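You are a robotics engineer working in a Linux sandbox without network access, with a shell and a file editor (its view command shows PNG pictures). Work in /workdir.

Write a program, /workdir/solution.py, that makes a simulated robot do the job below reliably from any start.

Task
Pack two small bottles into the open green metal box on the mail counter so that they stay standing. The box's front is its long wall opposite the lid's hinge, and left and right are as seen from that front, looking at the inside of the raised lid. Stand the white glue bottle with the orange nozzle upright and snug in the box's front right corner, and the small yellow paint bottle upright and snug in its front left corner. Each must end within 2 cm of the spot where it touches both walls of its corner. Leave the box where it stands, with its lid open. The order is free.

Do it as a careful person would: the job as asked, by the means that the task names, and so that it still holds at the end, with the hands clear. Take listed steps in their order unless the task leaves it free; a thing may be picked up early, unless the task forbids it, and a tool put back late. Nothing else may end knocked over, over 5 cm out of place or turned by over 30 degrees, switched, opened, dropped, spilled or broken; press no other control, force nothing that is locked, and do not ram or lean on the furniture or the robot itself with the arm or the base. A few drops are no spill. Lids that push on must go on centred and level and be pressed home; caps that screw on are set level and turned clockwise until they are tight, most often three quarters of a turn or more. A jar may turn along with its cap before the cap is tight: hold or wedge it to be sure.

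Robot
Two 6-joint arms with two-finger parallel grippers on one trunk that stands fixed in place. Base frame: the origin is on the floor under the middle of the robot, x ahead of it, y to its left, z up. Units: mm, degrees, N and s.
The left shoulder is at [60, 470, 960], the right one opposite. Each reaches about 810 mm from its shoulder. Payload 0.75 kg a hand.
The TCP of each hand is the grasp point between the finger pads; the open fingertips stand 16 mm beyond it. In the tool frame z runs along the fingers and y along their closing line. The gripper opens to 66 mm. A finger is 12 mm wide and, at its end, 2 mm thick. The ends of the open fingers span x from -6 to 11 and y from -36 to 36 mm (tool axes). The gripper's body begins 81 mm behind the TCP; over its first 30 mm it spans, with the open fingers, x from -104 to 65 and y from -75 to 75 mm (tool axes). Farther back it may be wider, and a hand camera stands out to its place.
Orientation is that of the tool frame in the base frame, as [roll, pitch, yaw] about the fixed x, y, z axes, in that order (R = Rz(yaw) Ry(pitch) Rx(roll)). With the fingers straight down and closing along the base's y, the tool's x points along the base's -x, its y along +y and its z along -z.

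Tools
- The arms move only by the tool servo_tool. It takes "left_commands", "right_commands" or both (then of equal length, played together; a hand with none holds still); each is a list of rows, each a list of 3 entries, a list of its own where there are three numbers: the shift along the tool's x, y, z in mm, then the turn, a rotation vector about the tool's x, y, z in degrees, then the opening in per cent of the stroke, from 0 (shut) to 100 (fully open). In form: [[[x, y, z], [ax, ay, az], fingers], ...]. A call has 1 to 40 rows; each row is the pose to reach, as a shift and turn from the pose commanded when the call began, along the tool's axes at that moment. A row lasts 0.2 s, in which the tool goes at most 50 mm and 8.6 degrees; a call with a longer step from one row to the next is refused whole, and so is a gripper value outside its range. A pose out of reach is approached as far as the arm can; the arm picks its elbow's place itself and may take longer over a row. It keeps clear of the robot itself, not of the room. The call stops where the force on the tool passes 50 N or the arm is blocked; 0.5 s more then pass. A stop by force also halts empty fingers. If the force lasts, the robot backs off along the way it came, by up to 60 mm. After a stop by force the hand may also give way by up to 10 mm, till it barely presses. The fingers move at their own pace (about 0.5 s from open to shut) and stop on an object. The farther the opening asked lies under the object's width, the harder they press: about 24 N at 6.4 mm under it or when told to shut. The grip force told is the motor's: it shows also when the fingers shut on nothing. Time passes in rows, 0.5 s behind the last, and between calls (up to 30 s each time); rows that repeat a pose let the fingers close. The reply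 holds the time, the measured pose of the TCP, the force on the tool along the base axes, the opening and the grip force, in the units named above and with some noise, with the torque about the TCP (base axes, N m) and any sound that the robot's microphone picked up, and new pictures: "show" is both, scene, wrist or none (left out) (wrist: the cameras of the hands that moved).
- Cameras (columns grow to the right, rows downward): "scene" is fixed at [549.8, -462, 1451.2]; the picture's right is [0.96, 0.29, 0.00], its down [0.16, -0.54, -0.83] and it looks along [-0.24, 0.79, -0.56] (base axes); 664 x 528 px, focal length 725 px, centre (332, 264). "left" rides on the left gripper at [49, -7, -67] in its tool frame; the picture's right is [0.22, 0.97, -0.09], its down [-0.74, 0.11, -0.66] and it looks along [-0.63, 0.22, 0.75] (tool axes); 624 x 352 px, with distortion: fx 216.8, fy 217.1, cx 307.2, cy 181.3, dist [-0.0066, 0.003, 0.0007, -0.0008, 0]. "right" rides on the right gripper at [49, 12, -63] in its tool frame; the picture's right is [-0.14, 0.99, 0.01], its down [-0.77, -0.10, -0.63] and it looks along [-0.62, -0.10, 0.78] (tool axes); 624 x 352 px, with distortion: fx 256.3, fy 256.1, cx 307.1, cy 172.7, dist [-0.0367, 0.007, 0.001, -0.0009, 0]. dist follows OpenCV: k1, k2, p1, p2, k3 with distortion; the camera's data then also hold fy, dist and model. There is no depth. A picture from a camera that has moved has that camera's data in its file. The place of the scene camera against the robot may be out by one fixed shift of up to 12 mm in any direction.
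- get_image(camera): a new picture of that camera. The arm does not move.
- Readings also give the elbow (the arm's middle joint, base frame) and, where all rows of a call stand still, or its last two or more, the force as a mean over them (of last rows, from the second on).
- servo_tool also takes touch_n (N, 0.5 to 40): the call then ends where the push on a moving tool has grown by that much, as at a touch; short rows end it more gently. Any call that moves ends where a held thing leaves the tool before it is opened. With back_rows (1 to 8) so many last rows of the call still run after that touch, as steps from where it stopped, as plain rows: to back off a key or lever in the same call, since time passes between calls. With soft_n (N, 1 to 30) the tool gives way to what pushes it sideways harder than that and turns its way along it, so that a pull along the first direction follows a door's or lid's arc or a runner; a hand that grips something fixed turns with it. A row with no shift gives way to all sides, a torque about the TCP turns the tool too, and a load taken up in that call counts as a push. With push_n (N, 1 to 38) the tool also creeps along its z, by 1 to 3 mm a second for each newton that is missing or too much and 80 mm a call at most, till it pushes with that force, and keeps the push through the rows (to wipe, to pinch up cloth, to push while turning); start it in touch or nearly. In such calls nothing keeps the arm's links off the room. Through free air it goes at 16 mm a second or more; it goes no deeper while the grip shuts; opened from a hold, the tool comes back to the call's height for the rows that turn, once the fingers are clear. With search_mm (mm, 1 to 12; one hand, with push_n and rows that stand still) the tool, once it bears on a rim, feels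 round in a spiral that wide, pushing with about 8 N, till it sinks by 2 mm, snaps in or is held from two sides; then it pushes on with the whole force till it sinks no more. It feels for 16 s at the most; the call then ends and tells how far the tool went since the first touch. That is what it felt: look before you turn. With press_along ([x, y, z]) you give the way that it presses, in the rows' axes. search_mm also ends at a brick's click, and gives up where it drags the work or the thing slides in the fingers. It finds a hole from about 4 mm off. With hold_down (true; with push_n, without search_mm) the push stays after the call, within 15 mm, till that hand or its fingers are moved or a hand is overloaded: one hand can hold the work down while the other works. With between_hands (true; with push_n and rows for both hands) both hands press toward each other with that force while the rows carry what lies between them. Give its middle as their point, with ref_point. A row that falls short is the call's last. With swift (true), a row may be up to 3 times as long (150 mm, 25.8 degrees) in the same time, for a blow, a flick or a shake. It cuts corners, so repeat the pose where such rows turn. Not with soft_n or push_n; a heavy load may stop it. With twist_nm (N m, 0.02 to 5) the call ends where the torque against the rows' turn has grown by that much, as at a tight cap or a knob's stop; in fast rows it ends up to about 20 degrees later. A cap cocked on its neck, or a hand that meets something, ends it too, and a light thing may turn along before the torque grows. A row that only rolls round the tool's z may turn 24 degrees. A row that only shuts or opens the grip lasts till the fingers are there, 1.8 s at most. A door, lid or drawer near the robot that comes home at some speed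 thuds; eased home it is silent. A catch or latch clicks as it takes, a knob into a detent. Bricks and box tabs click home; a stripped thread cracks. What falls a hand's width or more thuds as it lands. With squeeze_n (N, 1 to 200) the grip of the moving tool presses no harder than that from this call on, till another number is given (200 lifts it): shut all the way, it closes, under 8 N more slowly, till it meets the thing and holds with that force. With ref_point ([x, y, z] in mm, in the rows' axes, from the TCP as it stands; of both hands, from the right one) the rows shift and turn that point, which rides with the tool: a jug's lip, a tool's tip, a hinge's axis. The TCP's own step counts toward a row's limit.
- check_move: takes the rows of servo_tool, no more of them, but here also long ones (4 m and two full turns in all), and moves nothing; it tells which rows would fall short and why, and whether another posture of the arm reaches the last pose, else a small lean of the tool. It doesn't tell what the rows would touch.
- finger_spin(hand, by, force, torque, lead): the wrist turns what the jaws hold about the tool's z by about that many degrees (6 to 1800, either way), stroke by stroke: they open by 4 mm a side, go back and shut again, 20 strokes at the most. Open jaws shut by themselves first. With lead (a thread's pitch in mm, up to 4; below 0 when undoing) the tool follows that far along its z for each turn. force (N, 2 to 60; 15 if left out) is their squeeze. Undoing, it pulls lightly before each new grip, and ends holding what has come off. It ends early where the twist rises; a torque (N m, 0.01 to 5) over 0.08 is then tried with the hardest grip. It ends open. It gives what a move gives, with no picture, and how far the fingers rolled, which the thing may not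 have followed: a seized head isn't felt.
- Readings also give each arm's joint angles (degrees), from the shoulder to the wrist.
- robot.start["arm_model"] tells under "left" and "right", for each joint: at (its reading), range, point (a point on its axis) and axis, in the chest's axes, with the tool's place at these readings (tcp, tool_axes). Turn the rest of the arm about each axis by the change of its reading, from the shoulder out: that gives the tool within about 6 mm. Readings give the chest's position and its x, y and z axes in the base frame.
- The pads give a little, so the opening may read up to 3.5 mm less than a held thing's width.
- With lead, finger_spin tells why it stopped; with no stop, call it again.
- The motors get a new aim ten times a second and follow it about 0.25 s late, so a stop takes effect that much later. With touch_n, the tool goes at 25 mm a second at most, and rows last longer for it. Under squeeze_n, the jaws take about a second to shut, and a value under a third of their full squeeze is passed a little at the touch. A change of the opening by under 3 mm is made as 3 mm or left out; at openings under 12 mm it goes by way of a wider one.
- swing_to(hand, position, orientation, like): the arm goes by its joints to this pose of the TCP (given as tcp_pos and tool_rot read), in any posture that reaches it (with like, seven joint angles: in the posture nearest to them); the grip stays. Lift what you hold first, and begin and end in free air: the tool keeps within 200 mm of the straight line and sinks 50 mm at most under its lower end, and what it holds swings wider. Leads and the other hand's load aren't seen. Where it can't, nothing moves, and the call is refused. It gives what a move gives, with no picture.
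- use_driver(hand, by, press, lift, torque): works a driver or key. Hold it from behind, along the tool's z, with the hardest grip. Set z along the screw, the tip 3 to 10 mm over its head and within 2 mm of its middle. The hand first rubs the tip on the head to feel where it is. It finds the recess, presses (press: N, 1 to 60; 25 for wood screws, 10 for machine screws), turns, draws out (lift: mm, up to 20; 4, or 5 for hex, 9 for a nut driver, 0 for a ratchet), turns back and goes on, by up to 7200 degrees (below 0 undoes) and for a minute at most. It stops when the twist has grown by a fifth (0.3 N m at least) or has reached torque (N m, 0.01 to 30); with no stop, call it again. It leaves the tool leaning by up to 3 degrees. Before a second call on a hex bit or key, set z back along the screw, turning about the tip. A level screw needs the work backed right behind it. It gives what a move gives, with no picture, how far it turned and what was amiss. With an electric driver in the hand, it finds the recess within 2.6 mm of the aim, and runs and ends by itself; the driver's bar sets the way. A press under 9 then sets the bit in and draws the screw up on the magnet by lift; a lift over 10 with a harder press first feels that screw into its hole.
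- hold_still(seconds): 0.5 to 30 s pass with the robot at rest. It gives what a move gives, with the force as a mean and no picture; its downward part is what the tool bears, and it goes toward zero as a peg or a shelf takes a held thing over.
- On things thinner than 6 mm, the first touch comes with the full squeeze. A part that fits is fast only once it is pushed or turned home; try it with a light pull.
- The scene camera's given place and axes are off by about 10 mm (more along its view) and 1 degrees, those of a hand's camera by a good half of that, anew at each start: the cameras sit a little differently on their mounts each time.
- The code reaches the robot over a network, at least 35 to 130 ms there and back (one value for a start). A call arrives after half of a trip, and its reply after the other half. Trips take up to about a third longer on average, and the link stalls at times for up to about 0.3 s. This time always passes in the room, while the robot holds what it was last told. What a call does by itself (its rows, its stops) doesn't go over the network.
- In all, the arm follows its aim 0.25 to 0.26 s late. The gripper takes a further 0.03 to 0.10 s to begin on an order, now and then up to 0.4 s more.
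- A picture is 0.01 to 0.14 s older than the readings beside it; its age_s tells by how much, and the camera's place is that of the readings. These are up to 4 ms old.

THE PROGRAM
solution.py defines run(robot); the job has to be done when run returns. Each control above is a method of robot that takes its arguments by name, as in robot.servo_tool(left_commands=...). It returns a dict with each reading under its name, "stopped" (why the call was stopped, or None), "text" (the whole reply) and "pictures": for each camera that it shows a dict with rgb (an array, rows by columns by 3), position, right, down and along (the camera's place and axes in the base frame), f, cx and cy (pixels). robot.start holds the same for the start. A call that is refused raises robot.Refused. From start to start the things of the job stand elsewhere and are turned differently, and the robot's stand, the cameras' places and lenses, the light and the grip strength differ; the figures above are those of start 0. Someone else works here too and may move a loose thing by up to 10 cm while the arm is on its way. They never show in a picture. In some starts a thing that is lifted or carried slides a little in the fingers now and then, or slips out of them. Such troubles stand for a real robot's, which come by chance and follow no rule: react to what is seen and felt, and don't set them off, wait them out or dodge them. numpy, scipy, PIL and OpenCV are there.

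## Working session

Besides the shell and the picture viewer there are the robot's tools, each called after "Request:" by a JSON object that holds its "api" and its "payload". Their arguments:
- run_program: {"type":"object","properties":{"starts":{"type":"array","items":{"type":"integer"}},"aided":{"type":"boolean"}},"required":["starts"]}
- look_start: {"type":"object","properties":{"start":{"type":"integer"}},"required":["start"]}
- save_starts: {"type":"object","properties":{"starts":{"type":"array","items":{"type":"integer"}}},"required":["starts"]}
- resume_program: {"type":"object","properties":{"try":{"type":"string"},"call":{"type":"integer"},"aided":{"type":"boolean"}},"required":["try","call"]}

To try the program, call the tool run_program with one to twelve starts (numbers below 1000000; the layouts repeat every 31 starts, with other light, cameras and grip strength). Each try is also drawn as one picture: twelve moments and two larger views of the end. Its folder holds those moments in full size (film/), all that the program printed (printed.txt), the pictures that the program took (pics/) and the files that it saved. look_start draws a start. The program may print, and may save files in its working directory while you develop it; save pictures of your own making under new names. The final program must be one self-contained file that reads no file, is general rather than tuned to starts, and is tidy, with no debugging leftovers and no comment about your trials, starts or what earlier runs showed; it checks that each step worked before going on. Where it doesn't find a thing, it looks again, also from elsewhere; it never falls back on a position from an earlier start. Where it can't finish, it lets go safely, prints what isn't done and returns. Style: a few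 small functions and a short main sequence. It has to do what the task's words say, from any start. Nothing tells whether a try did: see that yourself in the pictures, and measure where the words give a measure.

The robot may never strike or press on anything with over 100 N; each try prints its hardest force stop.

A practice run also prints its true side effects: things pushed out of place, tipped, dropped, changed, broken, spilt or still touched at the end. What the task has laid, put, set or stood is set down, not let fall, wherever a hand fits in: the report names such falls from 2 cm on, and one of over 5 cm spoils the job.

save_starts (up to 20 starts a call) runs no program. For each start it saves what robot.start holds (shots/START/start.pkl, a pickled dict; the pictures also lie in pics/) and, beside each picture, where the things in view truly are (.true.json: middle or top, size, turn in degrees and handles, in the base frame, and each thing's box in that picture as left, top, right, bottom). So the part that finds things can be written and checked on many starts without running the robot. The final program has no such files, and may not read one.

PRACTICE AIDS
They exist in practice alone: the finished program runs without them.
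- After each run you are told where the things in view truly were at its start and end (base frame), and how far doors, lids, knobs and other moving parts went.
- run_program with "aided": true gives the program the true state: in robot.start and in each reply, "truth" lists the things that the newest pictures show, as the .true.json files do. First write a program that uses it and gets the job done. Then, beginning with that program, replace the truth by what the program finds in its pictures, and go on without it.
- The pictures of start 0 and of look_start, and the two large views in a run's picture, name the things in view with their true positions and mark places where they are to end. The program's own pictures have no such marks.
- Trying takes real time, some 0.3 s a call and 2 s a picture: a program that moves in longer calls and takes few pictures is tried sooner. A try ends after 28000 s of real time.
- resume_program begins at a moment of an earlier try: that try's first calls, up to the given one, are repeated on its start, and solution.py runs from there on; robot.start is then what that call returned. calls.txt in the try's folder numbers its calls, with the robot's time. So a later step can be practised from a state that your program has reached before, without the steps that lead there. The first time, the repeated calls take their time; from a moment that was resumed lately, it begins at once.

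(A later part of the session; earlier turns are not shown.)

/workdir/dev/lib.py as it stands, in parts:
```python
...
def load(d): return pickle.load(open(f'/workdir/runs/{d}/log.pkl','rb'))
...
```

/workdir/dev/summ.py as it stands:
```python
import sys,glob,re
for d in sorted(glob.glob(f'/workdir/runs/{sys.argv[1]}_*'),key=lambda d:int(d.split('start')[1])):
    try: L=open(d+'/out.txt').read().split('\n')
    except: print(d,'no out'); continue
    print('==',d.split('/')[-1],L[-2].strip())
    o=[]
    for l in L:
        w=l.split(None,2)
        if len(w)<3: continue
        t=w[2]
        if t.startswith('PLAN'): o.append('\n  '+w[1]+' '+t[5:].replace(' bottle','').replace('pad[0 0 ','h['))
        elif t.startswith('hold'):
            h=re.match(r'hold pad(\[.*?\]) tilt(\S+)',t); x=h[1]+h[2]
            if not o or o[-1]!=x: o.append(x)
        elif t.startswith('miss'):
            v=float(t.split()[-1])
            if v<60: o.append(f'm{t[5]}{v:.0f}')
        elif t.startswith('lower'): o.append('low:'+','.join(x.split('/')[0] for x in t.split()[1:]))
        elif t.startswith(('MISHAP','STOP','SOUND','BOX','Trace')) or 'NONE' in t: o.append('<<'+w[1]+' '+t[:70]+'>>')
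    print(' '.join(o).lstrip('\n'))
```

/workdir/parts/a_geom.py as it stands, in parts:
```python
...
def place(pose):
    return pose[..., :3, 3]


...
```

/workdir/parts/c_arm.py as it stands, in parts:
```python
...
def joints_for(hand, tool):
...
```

Request:
{"api": "run_program", "payload": {"starts": [4,34,100,101,102,103,104,105], "aided": true}}

```text
start 4: the program ran to its end; ended at 231 s after 139 calls; force stops 0; side effects: none; picture: runs/007_start4/film.png
truly, at the start (base frame, mm): glue bottle middle [611.0, -147.0, 937.0], turned -46.0 degrees; cash box inside top [586.0, 86.0, 869.0], turned -90.0 degrees; acrylic paint bottle middle [586.0, -249.0, 916.0], turned -164.0 degrees; cash box middle [586.0, 86.0, 902.0], turned -90.0 degrees; cash box lid middle [699.0, 86.0, 1020.0], turned to 105.0 degrees (shut 0.0, open 105.0); sticker pack middle [693.0, -254.0, 868.0], turned -87.0 degrees; label maker switch middle [578.0, -483.0, 899.0], slid to 0.0 (shut 0.0, open 16.0); label maker Z key middle [595.0, -475.0, 894.0], slid to -0.0 (shut 0.0, open 3.0)
truly, at the end (base frame, mm): 
truly, parts that move: cash box lid turns from 0 (shut) to 105 (open) degrees: 105 at the start, 105 to 105 on the way, 105 at the end; label maker switch slides from 0 (shut) to 16 (open) mm: 0 at the start, 0 to 0 on the way, 0 at the end; label maker Z key slides from 0 (shut) to 3 (open) mm: -0 at the start, -0 to -0 on the way, -0 at the end; label maker A key slides from 0 (shut) to 3 (open) mm: -0 at the start, -0 to -0 on the way, -0 at the end; label maker Q key slides from 0 (shut) to 3 (open) mm: -0 at the start, -0 to -0 on the way, -0 at the end; label maker X key slides from 0 (shut) to 3 (open) mm: -0 at the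 start, -0 to -0 on the way, -0 at the end; label maker S key slides from 0 (shut) to 3 (open) mm: -0 at the start, -0 to -0 on the way, -0 at the end; label maker W key slides from 0 (shut) to 3 (open) mm: -0 at the start, -0 to -0 on the way, -0 at the end

start 34: the program ran to its end; ended at 268 s after 165 calls; force stops 0; side effects: none; picture: runs/007_start34/film.png
truly, at the start (base frame, mm): glue bottle middle [579.0, -96.0, 931.0], turned -90.0 degrees; cash box inside top [602.0, 134.0, 864.0], turned -97.0 degrees; acrylic paint bottle middle [533.0, -177.0, 910.0], turned 171.0 degrees; label maker print key middle [502.0, -542.0, 888.0], slid to -0.0 (shut 0.0, open 3.0); invoice middle [557.0, -737.0, 861.0], its own corners [[433.0, -862.0, 862.0], [648.0, -888.0, 861.0], [681.0, -611.0, 861.0], [466.0, -585.0, 861.0]], 100% lying open; label maker clear key middle [508.0, -524.0, 888.0], slid to -0.0 (shut 0.0, open 3.0); label maker L key middle [528.0, -538.0, 888.0], slid to -0.0 (shut 0.0, open 3.0); label maker P key middle [543.0, -555.0, 888.0], slid to -0.0 (shut 0.0, open 3.0); label maker K key middle [533.0, -521.0, 888.0], slid to -0.0 (shut 0.0, open 3.0); label maker O key middle [549.0, -538.0, 888.0], slid to -0.0 (shut 0.0, open 3.0); label maker M key middle [518.0, -504.0, 888.0], slid to -0.0 (shut 0.0, open 3.0); label maker I key middle [554.0, -521.0, 888.0], slid to -0.0 (shut 0.0, open 3.0); label maker J key middle [539.0, -504.0, 888.0], slid to -0.0 (shut 0.0, open 3.0); label maker N key middle [523.0, -487.0, 888.0], slid to -0.0 (shut 0.0, open 3.0); label maker U key middle [560.0, -505.0, 888.0], slid to -0.0 (shut 0.0, open 3.0); label maker H key middle [544.0, -488.0, 888.0], slid to -0.0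 (shut 0.0, open 3.0)
truly, at the end (base frame, mm): glue bottle middle [540.0, 60.0, 934.0], turned -78.0 degrees; cash box inside top [602.0, 136.0, 864.0], turned -97.0 degrees; acrylic paint bottle middle [561.0, 237.0, 913.0], turned -86.0 degrees; label maker print key middle [502.0, -542.0, 888.0], slid to -0.0 (shut 0.0, open 3.0); label maker clear key middle [508.0, -524.0, 888.0], slid to -0.0 (shut 0.0, open 3.0); label maker M key middle [518.0, -504.0, 888.0], slid to -0.0 (shut 0.0, open 3.0); label maker N key middle [523.0, -487.0, 888.0], slid to -0.0 (shut 0.0, open 3.0); label maker L key middle [528.0, -538.0, 888.0], slid to -0.0 (shut 0.0, open 3.0); label maker K key middle [533.0, -521.0, 888.0], slid to -0.0 (shut 0.0, open 3.0); label maker B key middle [529.0, -470.0, 888.0], slid to -0.0 (shut 0.0, open 3.0); label maker J key middle [539.0, -504.0, 888.0], slid to -0.0 (shut 0.0, open 3.0); label maker P key middle [543.0, -555.0, 888.0], slid to -0.0 (shut 0.0, open 3.0); label maker V key middle [534.0, -454.0, 888.0], slid to -0.0 (shut 0.0, open 3.0); label maker H key middle [544.0, -488.0, 888.0], slid to -0.0 (shut 0.0, open 3.0); label maker O key middle [549.0, -538.0, 888.0], slid to -0.0 (shut 0.0, open 3.0); label maker I key middle [554.0, -521.0, 888.0], slid to -0.0 (shut 0.0, open 3.0)
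truly, parts that move: label maker print key slides from 0 (shut) to 3 (open) mm: -0 at the start, -0 to -0 on the way, -0 at the end; label maker clear key slides from 0 (shut) to 3 (open) mm: -0 at the start, -0 to -0 on the way, -0 at the end; label maker L key slides from 0 (shut) to 3 (open) mm: -0 at the start, -0 to -0 on the way, -0 at the end; label maker P key slides from 0 (shut) to 3 (open) mm: -0 at the start, -0 to -0 on the way, -0 at the end; label maker K key slides from 0 (shut) to 3 (open) mm: -0 at the start, -0 to -0 on the way, -0 at the end; label maker O key slides from 0 (shut) to 3 (open) mm: -0 at the start, -0 to -0 on the way, -0 at the end; label maker M key slides from 0 (shut) to 3 (open) mm: -0 at the start, -0 to -0 on the way, -0 at the end; label maker I key slides from 0 (shut) to 3 (open) mm: -0 at the start, -0 to -0 on the way, -0 at the end

start 100: the program ran to its end; ended at 259 s after 147 calls; force stops 0; side effects: none; picture: runs/007_start100/film.png
truly, at the start (base frame, mm): glue bottle middle [641.0, -72.0, 933.0], turned -84.0 degrees; cash box inside top [608.0, 151.0, 866.0], turned -91.0 degrees; acrylic paint bottle middle [600.0, -152.0, 912.0], turned -109.0 degrees; cash box middle [608.0, 151.0, 898.0], turned -91.0 degrees; cash box lid middle [721.0, 148.0, 1017.0], turned to 105.0 degrees (shut 0.0, open 105.0); tape roll middle [594.0, 429.0, 875.0], turned -88.0 degrees
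truly, at the end (base frame, mm): glue bottle middle [555.0, 70.0, 936.0], turned -72.0 degrees; cash box inside top [608.0, 151.0, 866.0], turned -91.0 degrees; acrylic paint bottle middle [550.0, 248.0, 915.0], turned -9.0 degrees; label maker print key middle [595.0, -534.0, 890.0], slid to -0.0 (shut 0.0, open 3.0); label maker clear key middle [597.0, -515.0, 890.0], slid to -0.0 (shut 0.0, open 3.0); outgoing parcel middle [628.0, 601.0, 933.0], turned -87.0 degrees; label maker M key middle [602.0, -494.0, 890.0], slid to -0.0 (shut 0.0, open 3.0); label maker N key middle [604.0, -476.0, 890.0], slid to -0.0 (shut 0.0, open 3.0); label maker B key middle [606.0, -459.0, 890.0], slid to -0.0 (shut 0.0, open 3.0); label maker L key middle [619.0, -525.0, 890.0], slid to -0.0 (shut 0.0, open 3.0); label maker V key middle [607.0, -442.0, 890.0], slid to -0.0 (shut 0.0, open 3.0); tape roll middle [594.0, 429.0, 875.0], turned -88.0 degrees; label maker K key middle [621.0, -507.0, 890.0], slid to -0.0 (shut 0.0, open 3.0); label maker switch middle [594.0, -392.0, 895.0], slid to 0.0 (shut 0.0, open 16.0); label maker J key middle [623.0, -490.0, 890.0], slid to -0.0 (shut 0.0, open 3.0)
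truly, parts that move: cash box lid turns from 0 (shut) to 105 (open) degrees: 105 at the start, 105 to 105 on the way, 105 at the end; label maker print key slides from 0 (shut) to 3 (open) mm: -0 at the start, -0 to -0 on the way, -0 at the end; label maker clear key slides from 0 (shut) to 3 (open) mm: -0 at the start, -0 to -0 on the way, -0 at the end; label maker M key slides from 0 (shut) to 3 (open) mm: -0 at the start, -0 to -0 on the way, -0 at the end; label maker N key slides from 0 (shut) to 3 (open) mm: -0 at the start, -0 to -0 on the way, -0 at the end; label maker B key slides from 0 (shut) to 3 (open) mm: -0 at the start, -0 to -0 on the way, -0 at the end; label maker L key slides from 0 (shut) to 3 (open) mm: -0 at the start, -0 to -0 on the way, -0 at the end; label maker V key slides from 0 (shut) to 3 (open) mm: -0 at the start, -0 to -0 on the way, -0 at the end

start 101: the program ran to its end; ended at 552 s after 265 calls; force stops 0; side effects: none; picture: runs/007_start101/film.png
truly, at the start (base frame, mm): glue bottle middle [600.0, 37.0, 929.0], turned -167.0 degrees; cash box inside top [552.0, 235.0, 862.0], turned -83.0 degrees; acrylic paint bottle middle [570.0, -59.0, 908.0], turned 91.0 degrees; cash box middle [552.0, 235.0, 894.0], turned -83.0 degrees; cash box lid middle [664.0, 249.0, 1013.0], turned to 105.0 degrees (shut 0.0, open 105.0); tape roll middle [531.0, 498.0, 871.0], turned -96.0 degrees
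truly, at the end (base frame, mm): glue bottle middle [600.0, 37.0, 929.0], turned -167.0 degrees; cash box inside top [552.0, 235.0, 862.0], turned -83.0 degrees; acrylic paint bottle middle [570.0, -59.0, 908.0], turned 91.0 degrees; cash box lid middle [664.0, 249.0, 1013.0], turned to 105.0 degrees (shut 0.0, open 105.0); cash box middle [552.0, 235.0, 894.0], turned -83.0 degrees; label maker print key middle [618.0, -436.0, 886.0], slid to -0.0 (shut 0.0, open 3.0)
truly, parts that move: cash box lid turns from 0 (shut) to 105 (open) degrees: 105 at the start, 105 to 105 on the way, 105 at the end; label maker switch slides from 0 (shut) to 16 (open) mm: 0 at the start, 0 to 0 on the way, 0 at the end; label maker Z key slides from 0 (shut) to 3 (open) mm: -0 at the start, -0 to -0 on the way, -0 at the end; label maker A key slides from 0 (shut) to 3 (open) mm: -0 at the start, -0 to -0 on the way, -0 at the end; label maker Q key slides from 0 (shut) to 3 (open) mm: -0 at the start, -0 to -0 on the way, -0 at the end; label maker S key slides from 0 (shut) to 3 (open) mm: -0 at the start, -0 to -0 on the way, -0 at the end; label maker W key slides from 0 (shut) to 3 (open) mm: -0 at the start, -0 to -0 on the way, -0 at the end; label maker C key slides from 0 (shut) to 3 (open) mm: -0 at the start, -0 to -0 on the way, -0 at the end
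Setback with the paint bottle: the paint bottle is not where it was
Setback with the paint bottle: the left hand does not get where it should
Setback with the paint bottle: the paint bottle is not where it was
Setback with the paint bottle: the left hand does not get where it should
Setback with the paint bottle: the left hand does not get where it should
Setback with the paint bottle: the left hand does not get where it should
Setback with the glue bottle: the left hand does not get where it should
Setback with the glue bottle: the left hand does not get where it should
Setback with the glue bottle: the left hand does not get where it should
Setback with the glue bottle: the left hand does not get where it should
Setback with the glue bottle: the left hand does not get where it should
Setback with the glue bottle: the left hand does not get where it should
Setback with the paint bottle: the left hand does not get where it should
Setback with the paint bottle: the left hand does not get where it should
Setback with the paint bottle: the left hand does not get where it should
Setback with the paint bottle: the left hand does not get where it should
Setback with the paint bottle: the left hand does not get where it should
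Setback with the paint bottle: the left hand does not get where it should
Setback with the glue bottle: the left hand does not get where it should
Setback with the glue bottle: the left hand does not get where it should
Setback with the glue bottle: the left hand does not get where it should
Setback with the glue bottle: the left hand does not get where it should
Setback with the glue bottle: the left hand does not get where it should
Setback with the glue bottle: the left hand does not get where it should
Not done: the paint bottle does not stand in its corner.
Not done: the glue bottle does not stand in its corner.

start 102: the program ran to its end; ended at 256 s after 155 calls; force stops 0; side effects: none; picture: runs/007_start102/film.png
truly, at the start (base frame, mm): glue bottle middle [636.0, -148.0, 920.0], turned 165.0 degrees; cash box inside top [573.0, 47.0, 853.0], turned -85.0 degrees; acrylic paint bottle middle [595.0, -248.0, 899.0], turned -134.0 degrees; cash box middle [573.0, 47.0, 885.0], turned -85.0 degrees; cash box lid middle [686.0, 57.0, 1004.0], turned to 105.0 degrees (shut 0.0, open 105.0); tape roll middle [594.0, 264.0, 862.0], turned -33.0 degrees
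truly, at the end (base frame, mm): glue bottle middle [529.0, -45.0, 923.0], turned 174.0 degrees; cash box inside top [573.0, 47.0, 853.0], turned -85.0 degrees; acrylic paint bottle middle [505.0, 135.0, 902.0], turned -118.0 degrees; outgoing parcel middle [539.0, 496.0, 940.0], turned -164.0 degrees; copier start key middle [616.0, 724.0, 1056.0], slid to -0.0 (shut 0.0, open 3.0); label maker switch middle [613.0, -519.0, 882.0], slid to 0.0 (shut 0.0, open 16.0); label maker X key middle [633.0, -531.0, 877.0], slid to -0.0 (shut 0.0, open 3.0)
truly, parts that move: cash box lid turns from 0 (shut) to 105 (open) degrees: 105 at the start, 105 to 105 on the way, 105 at the end; copier start key slides from 0 (shut) to 3 (open) mm: -0 at the start, -0 to -0 on the way, -0 at the end; sealer arm turns from 0 (shut) to 16 (open) degrees: -0 at the start, -0 to -0 on the way, -0 at the end; laminator switch slides from 0 (shut) to 16 (open) mm: 0 at the start, 0 to 0 on the way, 0 at the end; label maker switch slides from 0 (shut) to 16 (open) mm: 0 at the start, 0 to 0 on the way, 0 at the end; label maker Z key slides from 0 (shut) to 3 (open) mm: -0 at the start, -0 to -0 on the way, -0 at the end; label maker A key slides from 0 (shut) to 3 (open) mm: -0 at the start, -0 to -0 on the way, -0 at the end; label maker X key slides from 0 (shut) to 3 (open) mm: -0 at the start, -0 to -0 on the way, -0 at the end
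Setback with the paint bottle: the paint bottle has left the fingers

start 103: the program ran to its end; ended at 225 s after 141 calls; force stops 0; side effects: none; picture: runs/007_start103/film.png
truly, at the start (base frame, mm): glue bottle middle [624.0, -9.0, 925.0], turned -150.0 degrees; cash box inside top [561.0, 231.0, 858.0], turned -86.0 degrees; acrylic paint bottle middle [578.0, -83.0, 904.0], turned -168.0 degrees; cash box middle [561.0, 231.0, 890.0], turned -86.0 degrees; cash box lid middle [674.0, 239.0, 1009.0], turned to 105.0 degrees (shut 0.0, open 105.0); tape roll middle [589.0, 455.0, 867.0], turned -28.0 degrees; invoice middle [681.0, -633.0, 855.0], its own corners [[584.0, -780.0, 856.0], [799.0, -764.0, 855.0], [779.0, -486.0, 855.0], [564.0, -501.0, 855.0]], 100% lying open
truly, at the end (base frame, mm): glue bottle middle [518.0, 139.0, 928.0], turned -79.0 degrees; cash box inside top [561.0, 231.0, 858.0], turned -86.0 degrees; acrylic paint bottle middle [499.0, 318.0, 907.0], turned -129.0 degrees; outgoing parcel middle [537.0, 680.0, 900.0], turned -82.0 degrees; tape roll middle [589.0, 455.0, 867.0], turned -28.0 degrees
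truly, parts that move: cash box lid turns from 0 (shut) to 105 (open) degrees: 105 at the start, 105 to 105 on the way, 105 at the end; laminator switch slides from 0 (shut) to 16 (open) mm: 0 at the start, 0 to 0 on the way, 0 at the end; sealer arm turns from 0 (shut) to 16 (open) degrees: -0 at the start, -0 to -0 on the way, -0 at the end; label maker A key slides from 0 (shut) to 3 (open) mm: -0 at the start, -0 to -0 on the way, -0 at the end; label maker switch slides from 0 (shut) to 16 (open) mm: 0 at the start, 0 to 0 on the way, 0 at the end; label maker Z key slides from 0 (shut) to 3 (open) mm: -0 at the start, -0 to -0 on the way, -0 at the end; label maker S key slides from 0 (shut) to 3 (open) mm: -0 at the start, -0 to -0 on the way, -0 at the end; label maker X key slides from 0 (shut) to 3 (open) mm: -0 at the start, -0 to -0 on the way, -0 at the end

start 104: the program ran to its end; ended at 234 s after 140 calls; force stops 0; side effects: none; picture: runs/007_start104/film.png
truly, at the start (base frame, mm): 
truly, at the end (base frame, mm): 
truly, parts that move: label maker switch slides from 0 (shut) to 16 (open) mm: 0 at the start, 0 to 0 on the way, 0 at the end; cash box lid turns from 0 (shut) to 105 (open) degrees: 105 at the start, 105 to 105 on the way, 105 at the end; label maker Z key slides from 0 (shut) to 3 (open) mm: -0 at the start, -0 to -0 on the way, -0 at the end; label maker A key slides from 0 (shut) to 3 (open) mm: -0 at the start, -0 to -0 on the way, -0 at the end; label maker X key slides from 0 (shut) to 3 (open) mm: -0 at the start, -0 to -0 on the way, -0 at the end; label maker Q key slides from 0 (shut) to 3 (open) mm: -0 at the start, -0 to -0 on the way, -0 at the end; label maker S key slides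 from 0 (shut) to 3 (open) mm: -0 at the start, -0 to -0 on the way, -0 at the end; label maker C key slides from 0 (shut) to 3 (open) mm: -0 at the start, -0 to -0 on the way, -0 at the end

start 105: the program ran to its end; ended at 358 s after 208 calls; force stops 0; side effects: none; picture: runs/007_start105/film.png
truly, at the start (base frame, mm): glue bottle middle [573.0, -139.0, 922.0], turned 44.0 degrees; cash box inside top [534.0, 95.0, 855.0], turned -84.0 degrees; acrylic paint bottle middle [527.0, -193.0, 901.0], turned -151.0 degrees; cash box middle [534.0, 95.0, 887.0], turned -84.0 degrees; cash box lid middle [647.0, 107.0, 1006.0], turned to 105.0 degrees (shut 0.0, open 105.0); tape roll middle [535.0, 366.0, 864.0], turned -36.0 degrees
truly, at the end (base frame, mm): 
truly, parts that move: cash box lid turns from 0 (shut) to 105 (open) degrees: 105 at the start, 105 to 105 on the way, 105 at the end; label maker switch slides from 0 (shut) to 16 (open) mm: 0 at the start, 0 to 0 on the way, 0 at the end; label maker V key slides from 0 (shut) to 3 (open) mm: -0 at the start, -0 to -0 on the way, -0 at the end; label maker C key slides from 0 (shut) to 3 (open) mm: -0 at the start, -0 to -0 on the way, -0 at the end; label maker B key slides from 0 (shut) to 3 (open) mm: -0 at the start, -0 to -0 on the way, -0 at the end; label maker X key slides from 0 (shut) to 3 (open) mm: -0 at the start, -0 to -0 on the way, -0 at the end; label maker Z key slides from 0 (shut) to 3 (open) mm: -0 at the start, -0 to -0 on the way, -0 at the end; label maker clear key slides from 0 (shut) to 3 (open) mm: -0 at the start, -0 to -0 on the way, -0 at the end
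Setback with the paint bottle: the paint bottle has left the fingers
Setback with the glue bottle: the glue bottle has left the fingers
Setback with the glue bottle: stopped in row 12 (right hand): the held thing left the tool; the commanded pose is now the measured one
```

```bash
cd /workdir && python3 dev/summ.py 007 | cut -c1-420 | grep -v "does not get where" ; head -50 runs/007_start101/out.txt
```

```text
== 007_start4 230.5 c139 end cpu 33
<<c10 see paint NONE 0.20 2>> <<c10 see glue  NONE 0.05 2>> 
  c19 paint right h[90] tilt50 to [-35 -70 2] [1 0 90]50 [1 0 89]49 low:0.4,-0.1 
  c54 paint left h[90] tilt50 to [-61 96 2] [1 -0 91]49 [0 0 91]49 low:5.2,0.1 mp11 
  c97 glue right h[108] tilt50 to [-52 -88 2] [2 1 110]50 low:4.6,0.0 mg4 mp7 mg4 mp7 mg4
== 007_start34 267.7 c165 end cpu 37
  c10 paint right h[90] tilt45 to [-35 -175 0] [-2 -0 90]45 [0 0 89]44 [1 0 89]44 low:4.5,-0.0 
  c48 paint left h[90] tilt55 to [-61 96 2] [-1 1 90]56 [-1 0 90]56 [-1 1 90]56 [-0 0 90]56 low:2.1,6.3,1.0 mp15 
  c87 paint left h[90] tilt40 to [-61 96 2] [2 -1 92]39 [2 -1 91]40 [2 -1 92]40 low:4.0,-0.1 mp14 
  c120 glue right h[108] tilt55 to [-52 -88 2] [-0 -0 107]56 [-0 -0 107]57 low:0.3,4.1,-0.1 mg10 mp12 mg10 mp12 mg10
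== 007_start100 258.6 c147 end cpu 32
<<c10 see glue  NONE 0.22 2>> 
  c10 paint right h[90] tilt65 to [-35 -70 2] [-0 1 89]58 [0 -0 89]65 [1 -1 89]65 low:1.7,0.3 
  c57 paint left h[90] tilt45 to [-61 96 2] [0 0 90]43 [1 -0 92]43 [1 -0 95]43 low:3.0,0.2 mp8 
  c98 glue right h[108] tilt60 to [-52 -88 2] [0 0 109]61 [0 0 109]60 [1 0 109]60 [0 0 108]61 low:2.3,0.5 mg10 mp7 mg9 mp7 mg9
== 007_start101 551.9 c265 end cpu 86
  c10 paint left h[90] tilt65 to [-61 96 2] <<c25 see paint NONE 0.15 1>> <<c25 MISHAP in look_closely the paint bottle is not where it was>> 
  c60 paint left h[90] tilt65 to [-61 96 2] <<c75 see paint NONE -0.19 1>> <<c75 MISHAP in look_closely the paint bottle is not where it was>> 
== 007_start102 256.5 c155 end cpu 36
  c10 paint right h[90] tilt50 to [-35 -35 2] [1 0 91]50 <<c30 STOP stopped in row 6 (right hand): the held thing left the tool; the >> <<c30 MISHAP in carry stopped in row 6 (right hand): the held thing left the>> <<c30 MISHAP in check_hold the paint bottle has left the fingers>> 
  c39 paint right h[90] tilt50 to [-35 -35 2] [1 0 89]49 [1 0 96]50 low:2.8,-0.1 
  c70 paint left h[90] tilt45 to [-61 96 2] [1 -0 89]43 [0 -0 90]45 [0 0 90]45 [-0 0 90]45 low:3.8,1.7 mp7 
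  c111 glue right h[108] tilt45 to [-52 -88 2] [2 1 118]44 low:2.7,0.1 mg4 mp7 mg4 mp7 mg4
== 007_start103 224.7 c141 end cpu 32
  c10 paint right h[90] tilt50 to [-35 -210 0] [1 1 89]51 [3 2 88]48 [3 2 88]49 low:5.6,0.1 
  c53 paint left h[90] tilt45 to [-61 96 2] [1 -1 91]45 [2 -1 90]45 [2 -1 91]45 low:5.4,0.1 mp12 
  c97 glue left h[108] tilt65 to [-52 -88 2] [-0 0 106]65 [-0 0 106]64 [-1 0 106]64 low:4.5,0.2 mg7 mp11 mg6 mp11 mg6
== 007_start104 233.5 c140 end cpu 30
  c10 paint right h[90] tilt55 to [-35 -210 0] [1 0 91]54 [1 1 91]55 [1 0 91]54 low:1.3,0.1 
  c52 paint left h[90] tilt45 to [-61 96 2] [2 -1 94]45 [2 -1 94]46 low:4.9,0.0 mp7 
  c96 glue left h[108] tilt65 to [-52 -88 2] [1 -0 110]66 [0 -0 110]66 [1 -1 110]67 [0 -0 110]66 low:1.5,0.0 mg3 mp6 mg3 mp5 mg3
== 007_start105 358.1 c208 end cpu 42
  c10 paint right h[90] tilt45 to [-35 -70 2] [-4 -1 93]45 [-0 -0 91]42 [-1 -1 91]42 low:3.6,0.2 
  c50 paint left h[90] tilt40 to [-61 96 2] [-3 2 91]38 <<c72 STOP stopped in row 6 (left hand): the held thing left the tool; the c>> <<c72 MISHAP in carry stopped in row 6 (left hand): the held thing left the >> <<c72 MISHAP in check_hold the paint bottle has left the fingers>> 
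  c81 paint left h[90] tilt35 to [-61 96 2] [1 -1 103]35 [1 -1 103]34 [2 -2 104]28 low:3.3,2.7,-0.4 mp5 
  c120 glue right h[108] tilt45 to [-52 -88 2] [-1 -0 107]45 <<c140 STOP stopped in row 14 (right hand): the held thing left the tool; the>> <<c140 MISHAP in carry stopped in row 14 (right hand): the held thing left th>> <<c140 MISHAP in check_hold the glue bottle has left the fingers>> 
  c149 glue right h[108] tilt50 to [-52 -88 2] <<c160 STOP stopped in row 12 (right hand): the held thing left the tool; the>> <<c160 MISHAP in pick_up stopped in row 12 (right hand): the held thing left >> 
  c169 glue right h[108] tilt50 to [-52 -88 2] [3 0 110]51 [3 0 114]51 low:3.6,0.9 mg8 mp8 mg8 mp8 mg8
  23.5 c8 align left [-1.7 2.1 -2.9 3.6 3.4 -3.3] box [550 232 857] [7.3] n259 fingers67
  23.5 c8    see paint [-20 -296 1] L0 1.18 1 err[-1 -2 2]tilt0
  23.5 c8    see glue  [23 -202 1] L0 1.96 1 err[-0 0 2]tilt0
  23.5 c10    see paint [-20 -296 1] L0 1.17 2 err[-1 -2 2]tilt0
  23.5 c10    see glue  [24 -202 1] L0 1.95 2 err[-0 0 2]tilt0
  23.5 c10 miss paint bottle 398.8
  23.5 c10 PLAN paint bottle left pad[0 0 90] tilt65 to [-61 96 2]
  35.5 c12     step 30 [2 -9 6] F [-7 12 7]
  45.2 c14     step 30 [-7 -18 6] F [6 -14 -6]
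  59.6 c16     step 30 [-11 -15 4] F [12 -10 -10]
  70.3 c18     step 20 [-11 -15 9] F [11 -11 -11]
  79.6 c20     step 20 [7 -0 13] F [10 -11 -10]
  84.1 c21     step 20 [4 -6 18] F [7 -10 -6]
  84.1 c22    see paint [-19 -310 17] L0 0.44 1 err[1 -16 17]tilt0
  94.9 c25    see paint NONE 0.15 1
  94.9 c25 MISHAP in look_closely the paint bottle is not where it was
  94.9 c27    see paint [-20 -296 1] L0 1.23 2 err[-1 -2 2]tilt0
  94.9 c27    see glue  [24 -202 2] L1 2.32 2 err[-0 -1 2]tilt0
 116.0 c31     step 35 [5 2 -12] F [-11 -16 -14]
 116.0 c32 align right [-0.5 -1.5 2.0 0.6 -0.8 -1.0] box [550 232 857] [7.3] n247 fingers75
 118.3 c33     step 30 [2 5 -11] F [-11 -18 -14]
 120.4 c34     step 35 [3 7 -11] F [1 2 -9]
 120.4 c36    see paint [-19 -298 3] L0 2.60 2 err[-1 -4 3]tilt0
 120.4 c36    see glue  [24 -205 4] L0 3.83 2 err[0 -3 5]tilt0
 120.4 c36 miss paint bottle 400.2
 120.4 c36 PLAN paint bottle left pad[0 0 90] tilt65 to [-61 96 2]
 139.2 c41     step 30 [3 3 -10] F [1 3 -2]
 141.6 c42     step 30 [-3 -14 14] F [3 1 -4]
 157.7 c44     step 30 [-12 -16 8] F [16 -9 -8]
 167.6 c46     step 20 [-13 -15 7] F [9 -4 -4]
 177.1 c48     step 20 [-11 -16 10] F [4 0 0]
 188.2 c50     step 20 [-8 -17 17] F [4 1 -1]
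 188.2 c50 MISHAP in pick_up the left hand does not get where it should
 188.2 c52    see paint [-20 -297 3] L0 1.14 2 err[-1 -3 3]tilt0
 188.2 c52    see glue  [24 -204 4] L1 1.60 2 err[0 -2 5]tilt0
 194.1 c54     step 30 [11 17 -146] F [-2 6 1]
 210.7 c60    see paint [-19 -298 4] L0 2.65 2 err[-1 -4 5]tilt0
 210.7 c60    see glue  [24 -205 5] L1 3.89 2 err[0 -3 5]tilt0
 210.7 c60 miss paint bottle 400.7
 210.7 c60 PLAN paint bottle left pad[0 0 90] tilt65 to [-61 96 2]
 228.7 c64     step 30 [2 4 -18] F [-8 11 7]
 230.6 c65     step 30 [4 -10 8] F [1 2 -2]
 244.5 c68     step 20 [5 -7 20] F [2 1 -2]
 255.2 c70     step 20 [-9 -16 13] F [8 -16 -10]
 267.6 c72     step 20 [-8 -14 13] F [9 -9 -10]
 267.6 c73    see paint [-49 -322 14] L2 0.40 1 err[-26 -30 15]tilt0
 275.4 c75    see paint NONE -0.19 1
 275.4 c75 MISHAP in look_closely the paint bottle is not where it was
 275.4 c77    see paint [-20 -296 1] L0 1.09 2 err[-1 -2 1]tilt0
 275.4 c77    see glue  [24 -202 1] L0 1.93 2 err[-0 0 1]tilt0
```

View /workdir/runs/007_start101/film.png

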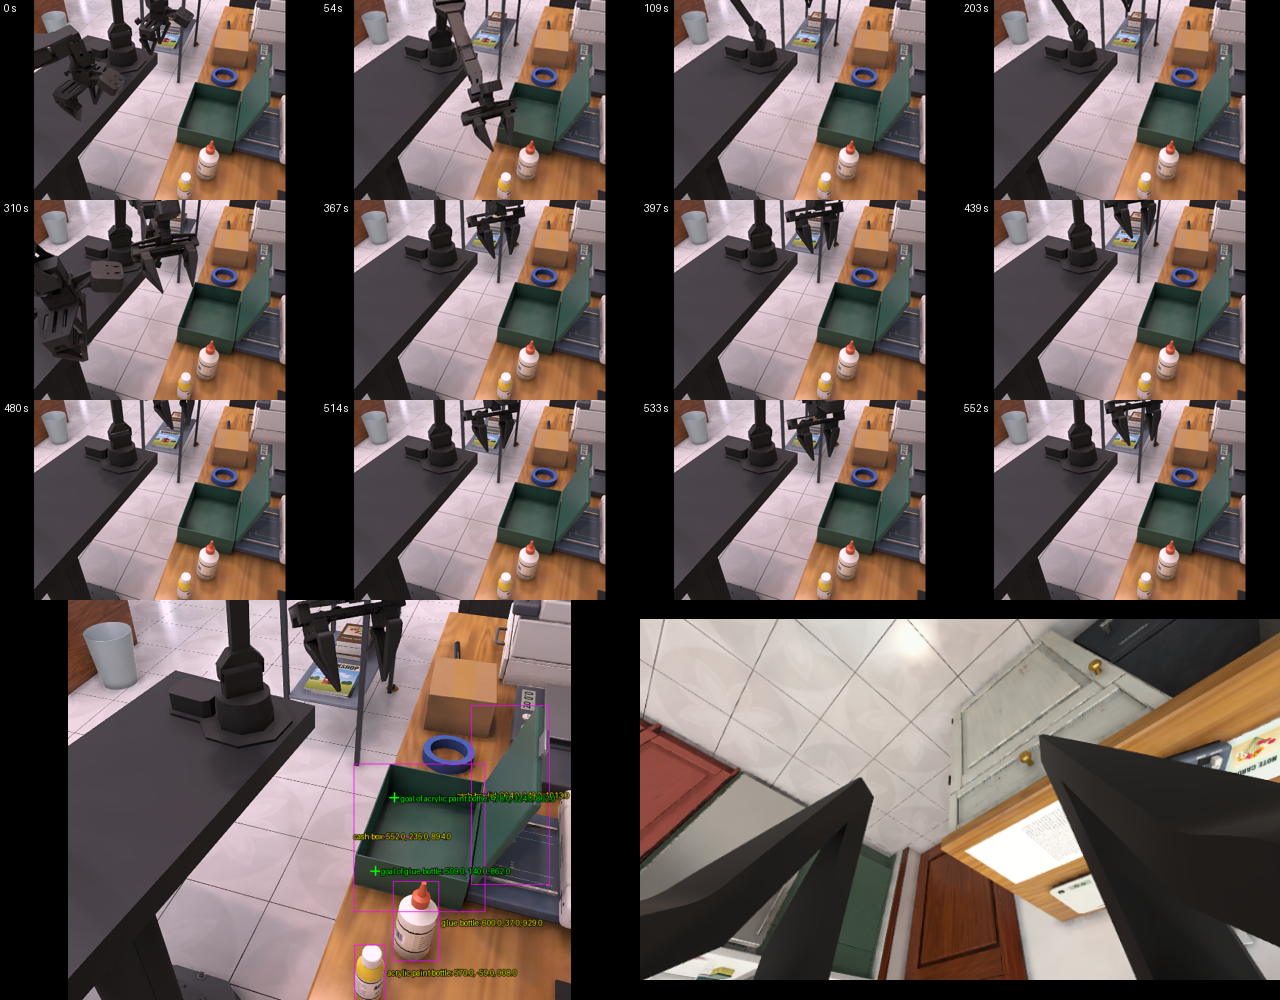

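```bash
cd /workdir && sed -n 10,26p runs/007_start101/calls.txt | cut -c1-260; sed -n 50,75p runs/007_start101/out.txt; cat > dev/z.py <<'EOF'
from lib import *
for e in load('007_start101')[:30]:
    if e['name'][0]=='p': print(e['n'],joints_for('left',e['tool']),place(e['tool']))
EOF
python3 dev/z.py
```

```text
10 25.7 s get_image
11 28.0 s servo_tool
12 35.5 s servo_tool
13 44.1 s servo_tool
14 45.2 s servo_tool
15 53.8 s servo_tool
16 59.6 s servo_tool
17 68.1 s servo_tool
18 70.3 s servo_tool
19 78.8 s servo_tool
20 79.6 s servo_tool
21 84.1 s servo_tool
22 84.2 s get_image
23 93.0 s servo_tool
24 94.9 s servo_tool
25 95.0 s get_image
26 95.3 s get_image
 275.4 c77    see glue  [24 -202 1] L0 1.93 2 err[-0 0 1]tilt0
 283.1 c79     step 35 [238 -556 -3] F [20 -18 8]
 289.2 c83    see paint [-18 -298 3] L1 2.53 2 err[-0 -4 3]tilt0
 289.2 c83    see glue  [24 -204 4] L1 3.74 2 err[0 -3 4]tilt0
 289.2 c83 miss paint bottle 400.4
 289.2 c83 PLAN paint bottle left pad[0 0 90] tilt65 to [-61 96 2]
 299.9 c87     step 30 [-13 -3 139] F [19 -20 8]
 299.9 c87 MISHAP in pick_up the left hand does not get where it should
 299.9 c89    see paint [-19 -297 3] L0 1.24 2 err[-1 -3 4]tilt0
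 299.9 c89    see glue  [23 -204 4] L1 1.97 2 err[0 -2 5]tilt0
 303.7 c91     step 35 [232 -538 22] F [18 -18 10]
 309.8 c95    see paint [-19 -298 4] L1 2.75 2 err[-1 -4 5]tilt0
 309.8 c95    see glue  [24 -205 5] L1 3.86 2 err[0 -3 5]tilt0
 309.8 c95 miss paint bottle 400.8
 309.8 c95 PLAN paint bottle left pad[0 0 90] tilt65 to [-61 96 2]
 320.5 c99     step 30 [-20 15 160] F [17 -18 9]
 320.5 c99 MISHAP in pick_up the left hand does not get where it should
 320.5 c101    see paint [-19 -298 4] L0 1.25 2 err[-1 -4 5]tilt0
 320.5 c101    see glue  [24 -204 5] L1 1.96 2 err[0 -3 5]tilt0
 324.3 c103     step 35 [225 -519 34] F [16 -15 6]
 330.5 c107    see paint [-19 -298 5] L0 2.71 2 err[-1 -4 6]tilt0
 330.5 c107    see glue  [24 -205 5] L1 3.92 2 err[0 -3 6]tilt0
 330.5 c107 miss paint bottle 401.0
 330.5 c107 PLAN paint bottle left pad[0 0 90] tilt65 to [-61 96 2]
 341.3 c111     step 30 [-27 33 169] F [4 -3 8]
 341.3 c111 MISHAP in pick_up the left hand does not get where it should
8 [-27.4 -67.4  47.2   4.  108.6  -3.7] [ 425.5  295.4 1146.8]
10 [-27.5 -67.3  47.1   3.9 108.6  -3.7] [ 425.2  294.7 1146.7]
22 [ -47.5  -48.6   71.   133.1    3.6 -133.8] [ 517.2  -15.8 1006.6]
25 [-47.9 -37.1  51.5  15.5  10.6 -16.4] [546.9 -54.8 986.6]
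27 [-47.9 -37.1  51.5  15.5  10.6 -16.4] [546.9 -54.8 986.6]
36 [-65.7 -29.9   6.6  15.3 115.9 -97.9] [ 409.4 -188.8 1146.1]
52 [ -47.3  -48.5   70.7 -130.1    3.6  129.3] [ 506.   -27.4 1007.3]
60 [-66.1 -30.    6.6  15.4 115.5 -97.5] [ 407.9 -195.7 1148.9]
73 [ -47.   -48.5   70.7 -114.5    3.6  113.5] [ 506.4  -25.7 1005.1]
75 [-47.8 -38.3  54.3 -27.   10.2  28.5] [524.2 -65.6 981.5]
77 [-47.8 -38.3  54.3 -27.   10.2  28.5] [524.2 -65.6 981.5]
83 [-65.8 -29.9   6.6  14.9 115.7 -97.8] [ 409.  -195.4 1147.9]
89 [-47.4 -53.   47.9  -1.5  35.8   1.5] [ 501.2  -13.6 1129.7]
95 [-65.9 -30.1   6.6  14.9 115.9 -97.9] [ 408.6 -196.3 1151. ]
101 [-46.8 -57.2  50.7  -1.6  36.1   1.7] [ 494.4    3.4 1152.2]
107 [-66.  -30.1   6.6  15.  115.8 -97.6] [ 407.8 -197.4 1151. ]
113 [-46.2 -61.8  56.7  -1.3  33.3   1.3] [ 487.2   21.3 1161.7]
```

```bash
cd /workdir && cat > solution.py <<'EOF'
def run(robot):
    s=robot.start
    print(s['left_joint angles'], s['left_tcp_pos']); print(s['text'][:300])
    print(s['right_joint angles'], s['right_tcp_pos'])
    r=robot.servo_tool(right_commands=[[[0,0,-20*i],[0,0,0],100] for i in range(1,21)])
    print(r['stopped'], '|', r['text'][:400], r['right_joint angles'], r['right_tcp_pos'])
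    r=robot.servo_tool(right_commands=[[[0,0,10*i],[0,0,0],100] for i in range(1,6)])
    print(r['stopped'], '|', r['text'][:200], r['right_joint angles'], r['right_tcp_pos'])
    r=robot.swing_to(hand='left',position=[260,540,1140],orientation=[180,5,-160],like=[12.3, -1.7, 0.0, 92.9, -0.1, 89.4, 12.2])
    print(r['stopped'], '|', r['text'][:200], r['left_joint angles'], r['left_tcp_pos'])
EOF
```

```text
(no output)
```

Request:
{"api": "resume_program", "payload": {"try": "007_start101", "call": 79, "aided": true}}

```text
start 101: the program ran to its end; ended at 291 s after 3 calls; force stops 0; side effects: none; picture: runs/008_start101/film.png
truly, at the start (base frame, mm): glue bottle middle [600.0, 37.0, 929.0], turned -167.0 degrees; cash box inside top [552.0, 235.0, 862.0], turned -83.0 degrees; acrylic paint bottle middle [570.0, -59.0, 908.0], turned 91.0 degrees; cash box middle [552.0, 235.0, 894.0], turned -83.0 degrees; cash box lid middle [664.0, 249.0, 1013.0], turned to 105.0 degrees (shut 0.0, open 105.0); tape roll middle [531.0, 498.0, 871.0], turned -96.0 degrees
truly, at the end (base frame, mm): glue bottle middle [600.0, 37.0, 929.0], turned -167.0 degrees; cash box inside top [552.0, 235.0, 862.0], turned -83.0 degrees; acrylic paint bottle middle [570.0, -59.0, 908.0], turned 91.0 degrees; outgoing parcel middle [506.0, 683.0, 904.0], turned -79.0 degrees; tape roll middle [531.0, 498.0, 871.0], turned -96.0 degrees
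truly, parts that move: cash box lid turns from 0 (shut) to 105 (open) degrees: 105 at the start, 105 to 105 on the way, 105 at the end; label maker switch slides from 0 (shut) to 16 (open) mm: 0 at the start, 0 to 0 on the way, 0 at the end; label maker Z key slides from 0 (shut) to 3 (open) mm: -0 at the start, -0 to -0 on the way, -0 at the end; label maker A key slides from 0 (shut) to 3 (open) mm: -0 at the start, -0 to -0 on the way, -0 at the end; label maker Q key slides from 0 (shut) to 3 (open) mm: -0 at the start, -0 to -0 on the way, -0 at the end; label maker S key slides from 0 (shut) to 3 (open) mm: -0 at the start, -0 to -0 on the way, -0 at the end; label maker W key slides from 0 (shut) to 3 (open) mm: -0 at the start, -0 to -0 on the way, -0 at the end; label maker C key slides from 0 (shut) to 3 (open) mm: -0 at the start, -0 to -0 on the way, -0 at the end
[45.9, 23.9, 0.0, 60.0, -174.9, -34.5, 175.6] [505.5, -3.6, 1147.3]
clock: 283.1
left_tcp_pos: [505.5, -3.6, 1147.3]
left_tool_rot: [-177.3, 61.8, 133.9]
left_contact_force: [20.6, -18.5, 7.6]
left_wrist_torque: [-0.29, 0.47, -0.1]
left_finger_gap: 65.9
left_grasp_force: 0.1
left_joint angles: [45.9, 23.9, 0.0, 60.0, -174.9, -34.5, 175.6]
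left_elbow: [183.0, 344.2, 
[-19.3, -27.2, 0.0, 99.8, 0.4, 103.1, 0.1] [265.5, -540.7, 1144.3]
None | clock: 284.9
left_tcp_pos: [505.5, -3.6, 1147.2]
left_tool_rot: [-177.3, 61.7, 133.9]
left_contact_force: [19.4, -18.2, 7.8]
left_wrist_torque: [-0.24, 0.46, -0.1]
left_finger_gap: 65.9
left_grasp_force: 0.1
left_joint angles: [45.9, 23.9, 0.0, 60.1, -174.9, -34.5, 175.6]
left_elbow: [183.0, 344.2, 1210.0]
right_tcp_pos: [251.9, -536.8, 1257.9]
right_tool_rot: [179.7, 4.8, 160.7]
right_contact_for [-19.5, -19.2, 0.0, 68.9, 0.3, 125.5, 0.0] [251.9, -536.8, 1257.9]
None | clock: 286.4
left_tcp_pos: [505.5, -3.6, 1147.2]
left_tool_rot: [-177.3, 61.7, 133.9]
left_contact_force: [19.2, -18.6, 8.1]
left_wrist_torque: [-0.3, 0.48, -0.07]
left_finger_gap: 65.9
left_grasp_for [-19.6, -22.9, 0.0, 83.7, 0.4, 115.5, 0.0] [261.0, -540.0, 1206.7]
None | clock: 290.6
left_tcp_pos: [262.2, 541.0, 1131.3]
left_tool_rot: [179.9, 3.3, -160.0]
left_contact_force: [1.3, -0.5, -9.6]
left_wrist_torque: [0.23, -0.3, 0.06]
left_finger_gap: 65.9
left_grasp_force [-19.2, -27.7, 0.0, 102.7, -0.1, 101.8, 0.8] [262.2, 541.0, 1131.3]
```

```bash
cd /workdir && for s in 34 103 100; do echo == $s; grep -E -B3 -A4 " lower " runs/007_start$s/out.txt | cut -c1-150; done
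```

```text
== 34
  71.2 c38   hold pad[0 0 89] tilt44 gap 22.2 off [0.8 -0.0 0.9 -3.8 -0.4 -0.1]
  73.3 c40    see paint [-34 -176 9] L0 0.69 1 err[-1 -1 3]tilt1
  73.3 c40   hold pad[1 0 89] tilt44 gap 22.2 off [0.8 0.0 0.9 -3.8 -0.3 0.0]
  76.8 c43   lower 4.5/3N -0.0/8N
  79.2 c45   fingers 46 gap 46.2 at [-34 -174 91] q [40 -45 58 8 31 -6]
  82.0 c48    see paint [-30 -174 2] L0 1.98 2 err[-0 -1 3]tilt0
  82.0 c48    see glue  [6 -233 3] L0 2.74 2 err[0 -2 3]tilt0
  82.0 c48 miss paint bottle 276.6
--
 129.7 c75   hold pad[-1 1 90] tilt56 gap 22.2 off [0.9 -0.9 2.3 -3.9 -2.4 3.2]
 133.3 c77    see paint [-46 81 16] L0 0.74 1 err[-7 -5 -3]tilt3
 133.3 c77   hold pad[-0 0 90] tilt56 gap 22.2 off [0.9 -0.9 2.3 -3.9 -2.4 3.2]
 140.2 c82   lower 2.1/6N 6.3/6N 1.0/8N
 142.6 c84   fingers 46 gap 46.2 at [-61 98 90] q [-44 -41 58 62 80 -108]
 145.3 c87    see paint [-51 102 3] L1 1.47 2 err[0 3 0]tilt0
 145.3 c87    see glue  [8 -233 1] L1 1.81 2 err[2 -1 1]tilt0
 145.3 c87 miss paint bottle 14.8
--
 173.8 c107   hold pad[2 -1 91] tilt40 gap 22.6 off [1.1 -0.4 1.3 -3.8 -2.6 2.0]
 177.4 c109    see paint [-47 82 14] L0 1.06 1 err[-3 -0 2]tilt1
 177.4 c109   hold pad[2 -1 92] tilt40 gap 22.6 off [1.1 -0.3 1.3 -3.9 -2.5 2.1]
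 183.1 c113   lower 4.0/7N -0.1/10N
 185.5 c115   fingers 47 gap 46.6 at [-56 94 96] q [-26 -62 84 4 28 -4]
 188.3 c118    see paint [-53 93 2] L1 0.81 2 err[-0 -2 -1]tilt0
 188.3 c118    see glue  [9 -234 1] L1 2.42 2 err[2 -1 1]tilt0
 188.3 c118 miss paint bottle 13.9
--
 230.7 c145   hold pad[-0 -0 107] tilt57 gap 22.9 off [0.4 -0.3 1.2 -4.4 -0.2 -0.2]
 235.1 c148    see glue  [-42 -70 10] L1 1.13 1 err[-2 -0 1]tilt0
 235.1 c148   hold pad[-0 -0 107] tilt57 gap 22.9 off [0.7 0.0 1.1 -4.1 -0.7 -0.3]
 242.7 c154   lower 0.3/4N 4.1/7N -0.1/10N
 245.2 c156   fingers 47 gap 47.0 at [-55 -85 111] q [46 -37 48 16 22 -14]
 248.0 c159    see paint [-52 98 4] L1 1.89 2 err[1 2 2]tilt0
 248.0 c159    see glue  [-50 -82 4] L1 2.81 2 err[2 0 1]tilt0
 248.0 c159 miss glue bottle 10.1
== 103
  70.4 c43   hold pad[3 2 88] tilt49 gap 22.6 off [0.2 -0.0 0.3 -1.1 -0.2 -1.7]
  72.5 c45    see paint [-36 -211 13] L0 0.86 1 err[-4 -3 2]tilt1
  72.5 c45   hold pad[3 2 88] tilt49 gap 22.6 off [0.2 0.0 0.4 -1.1 -0.3 -1.6]
  76.2 c48   lower 5.6/6N 0.1/9N
  78.5 c50   fingers 47 gap 46.6 at [-29 -205 95] q [44 -36 47 7 30 -6]
  81.3 c53    see paint [-29 -207 2] L1 2.21 2 err[-3 -4 3]tilt0
  81.3 c53    see glue  [45 -247 3] L0 3.58 2 err[-1 -3 3]tilt0
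  81.3 c53 miss paint bottle 309.0
--
 132.9 c85   hold pad[2 -1 91] tilt45 gap 22.2 off [-0.6 0.7 -0.4 2.6 0.3 -2.7]
 136.6 c87    see paint [-46 83 17] L0 0.95 1 err[-0 1 1]tilt0
 136.6 c87   hold pad[2 -1 91] tilt45 gap 22.2 off [-0.5 0.7 -0.3 2.7 -0.0 -2.9]
 141.0 c90   lower 5.4/9N 0.1/13N
 143.4 c92   fingers 46 gap 46.2 at [-56 91 95] q [-19 -78 111 1 10 -3]
 146.2 c95    see paint [-56 93 4] L1 1.98 2 err[-0 1 1]tilt0
 146.2 c95    see glue  [46 -244 1] L0 3.03 2 err[-1 -0 2]tilt0
 146.2 c95 miss paint bottle 12.1
--
 188.2 c124   hold pad[-0 0 106] tilt64 gap 23.0 off [-0.3 0.6 0.3 2.3 -0.1 -2.5]
 191.7 c126    see glue  [-40 -75 17] L1 1.14 1 err[-0 0 1]tilt1
 191.7 c126   hold pad[-1 0 106] tilt64 gap 23.0 off [-0.3 0.4 0.0 2.0 -0.0 -2.3]
 196.2 c129   lower 4.5/7N 0.2/10N
 199.4 c131   fingers 47 gap 47.0 at [-50 -90 110] q [-55 -38 55 65 81 -104]
 202.2 c134    see paint [-56 94 4] L1 1.92 2 err[-0 2 1]tilt0
 202.2 c134    see glue  [-49 -88 3] L1 2.72 2 err[-1 0 1]tilt0
 202.2 c134 miss glue bottle 6.7
== 100
  86.2 c44   hold pad[1 -1 89] tilt65 gap 22.1 off [0.4 -2.4 3.7 -1.7 -2.4 2.1]
  89.8 c47    see paint [-36 -67 16] L1 0.69 1 err[1 -3 4]tilt2
  89.8 c47   hold pad[1 -1 89] tilt65 gap 22.1 off [0.4 -2.3 3.8 -1.7 -2.5 2.1]
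  95.8 c52   lower 1.7/6N 0.3/9N
  99.1 c54   fingers 46 gap 46.2 at [-32 -70 95] q [46 -26 37 20 14 -21]
 103.8 c57    see paint [-32 -67 4] L1 2.04 2 err[2 -2 1]tilt0
 103.8 c57    see glue  [41 -226 2] L1 2.05 2 err[4 -2 2]tilt0
 103.8 c57 miss paint bottle 168.8
--
 150.8 c83   hold pad[1 -0 92] tilt43 gap 22.1 off [-0.4 0.1 0.4 0.3 -0.5 -0.2]
 155.6 c86    see paint [-47 81 14] L0 0.92 1 err[-2 0 1]tilt1
 155.6 c86   hold pad[1 -0 95] tilt43 gap 22.1 off [-0.4 0.1 0.4 0.3 -0.5 -0.3]
 162.8 c91   lower 3.0/7N 0.2/11N
 166.1 c93   fingers 46 gap 46.0 at [-60 96 100] q [-25 -66 91 2 21 -2]
 169.0 c96    see paint [-59 96 3] L0 1.49 2 err[1 -1 0]tilt0
 169.0 c96    see glue  [41 -227 1] L1 2.35 2 err[4 -3 1]tilt0
 169.0 c96 miss paint bottle 7.7
--
 222.5 c128     step 12.0 [3 -2 -12] F [19 17 9]
 224.9 c131    see glue  [-42 -74 12] L1 1.21 1 err[1 -1 4]tilt1
 224.9 c131   hold pad[0 0 108] tilt61 gap 22.9 off [0.5 -2.2 3.4 -1.5 -2.2 2.9]
 231.7 c136   lower 2.3/5N 0.5/2N
 235.1 c138   fingers 47 gap 46.9 at [-53 -86 115] q [46 -33 43 9 19 -11]
 237.9 c141    see paint [-59 96 4] L0 1.68 2 err[0 -0 2]tilt0
 237.9 c141    see glue  [-50 -84 5] L0 2.59 2 err[1 -2 2]tilt0
 237.9 c141 miss glue bottle 9.9
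```

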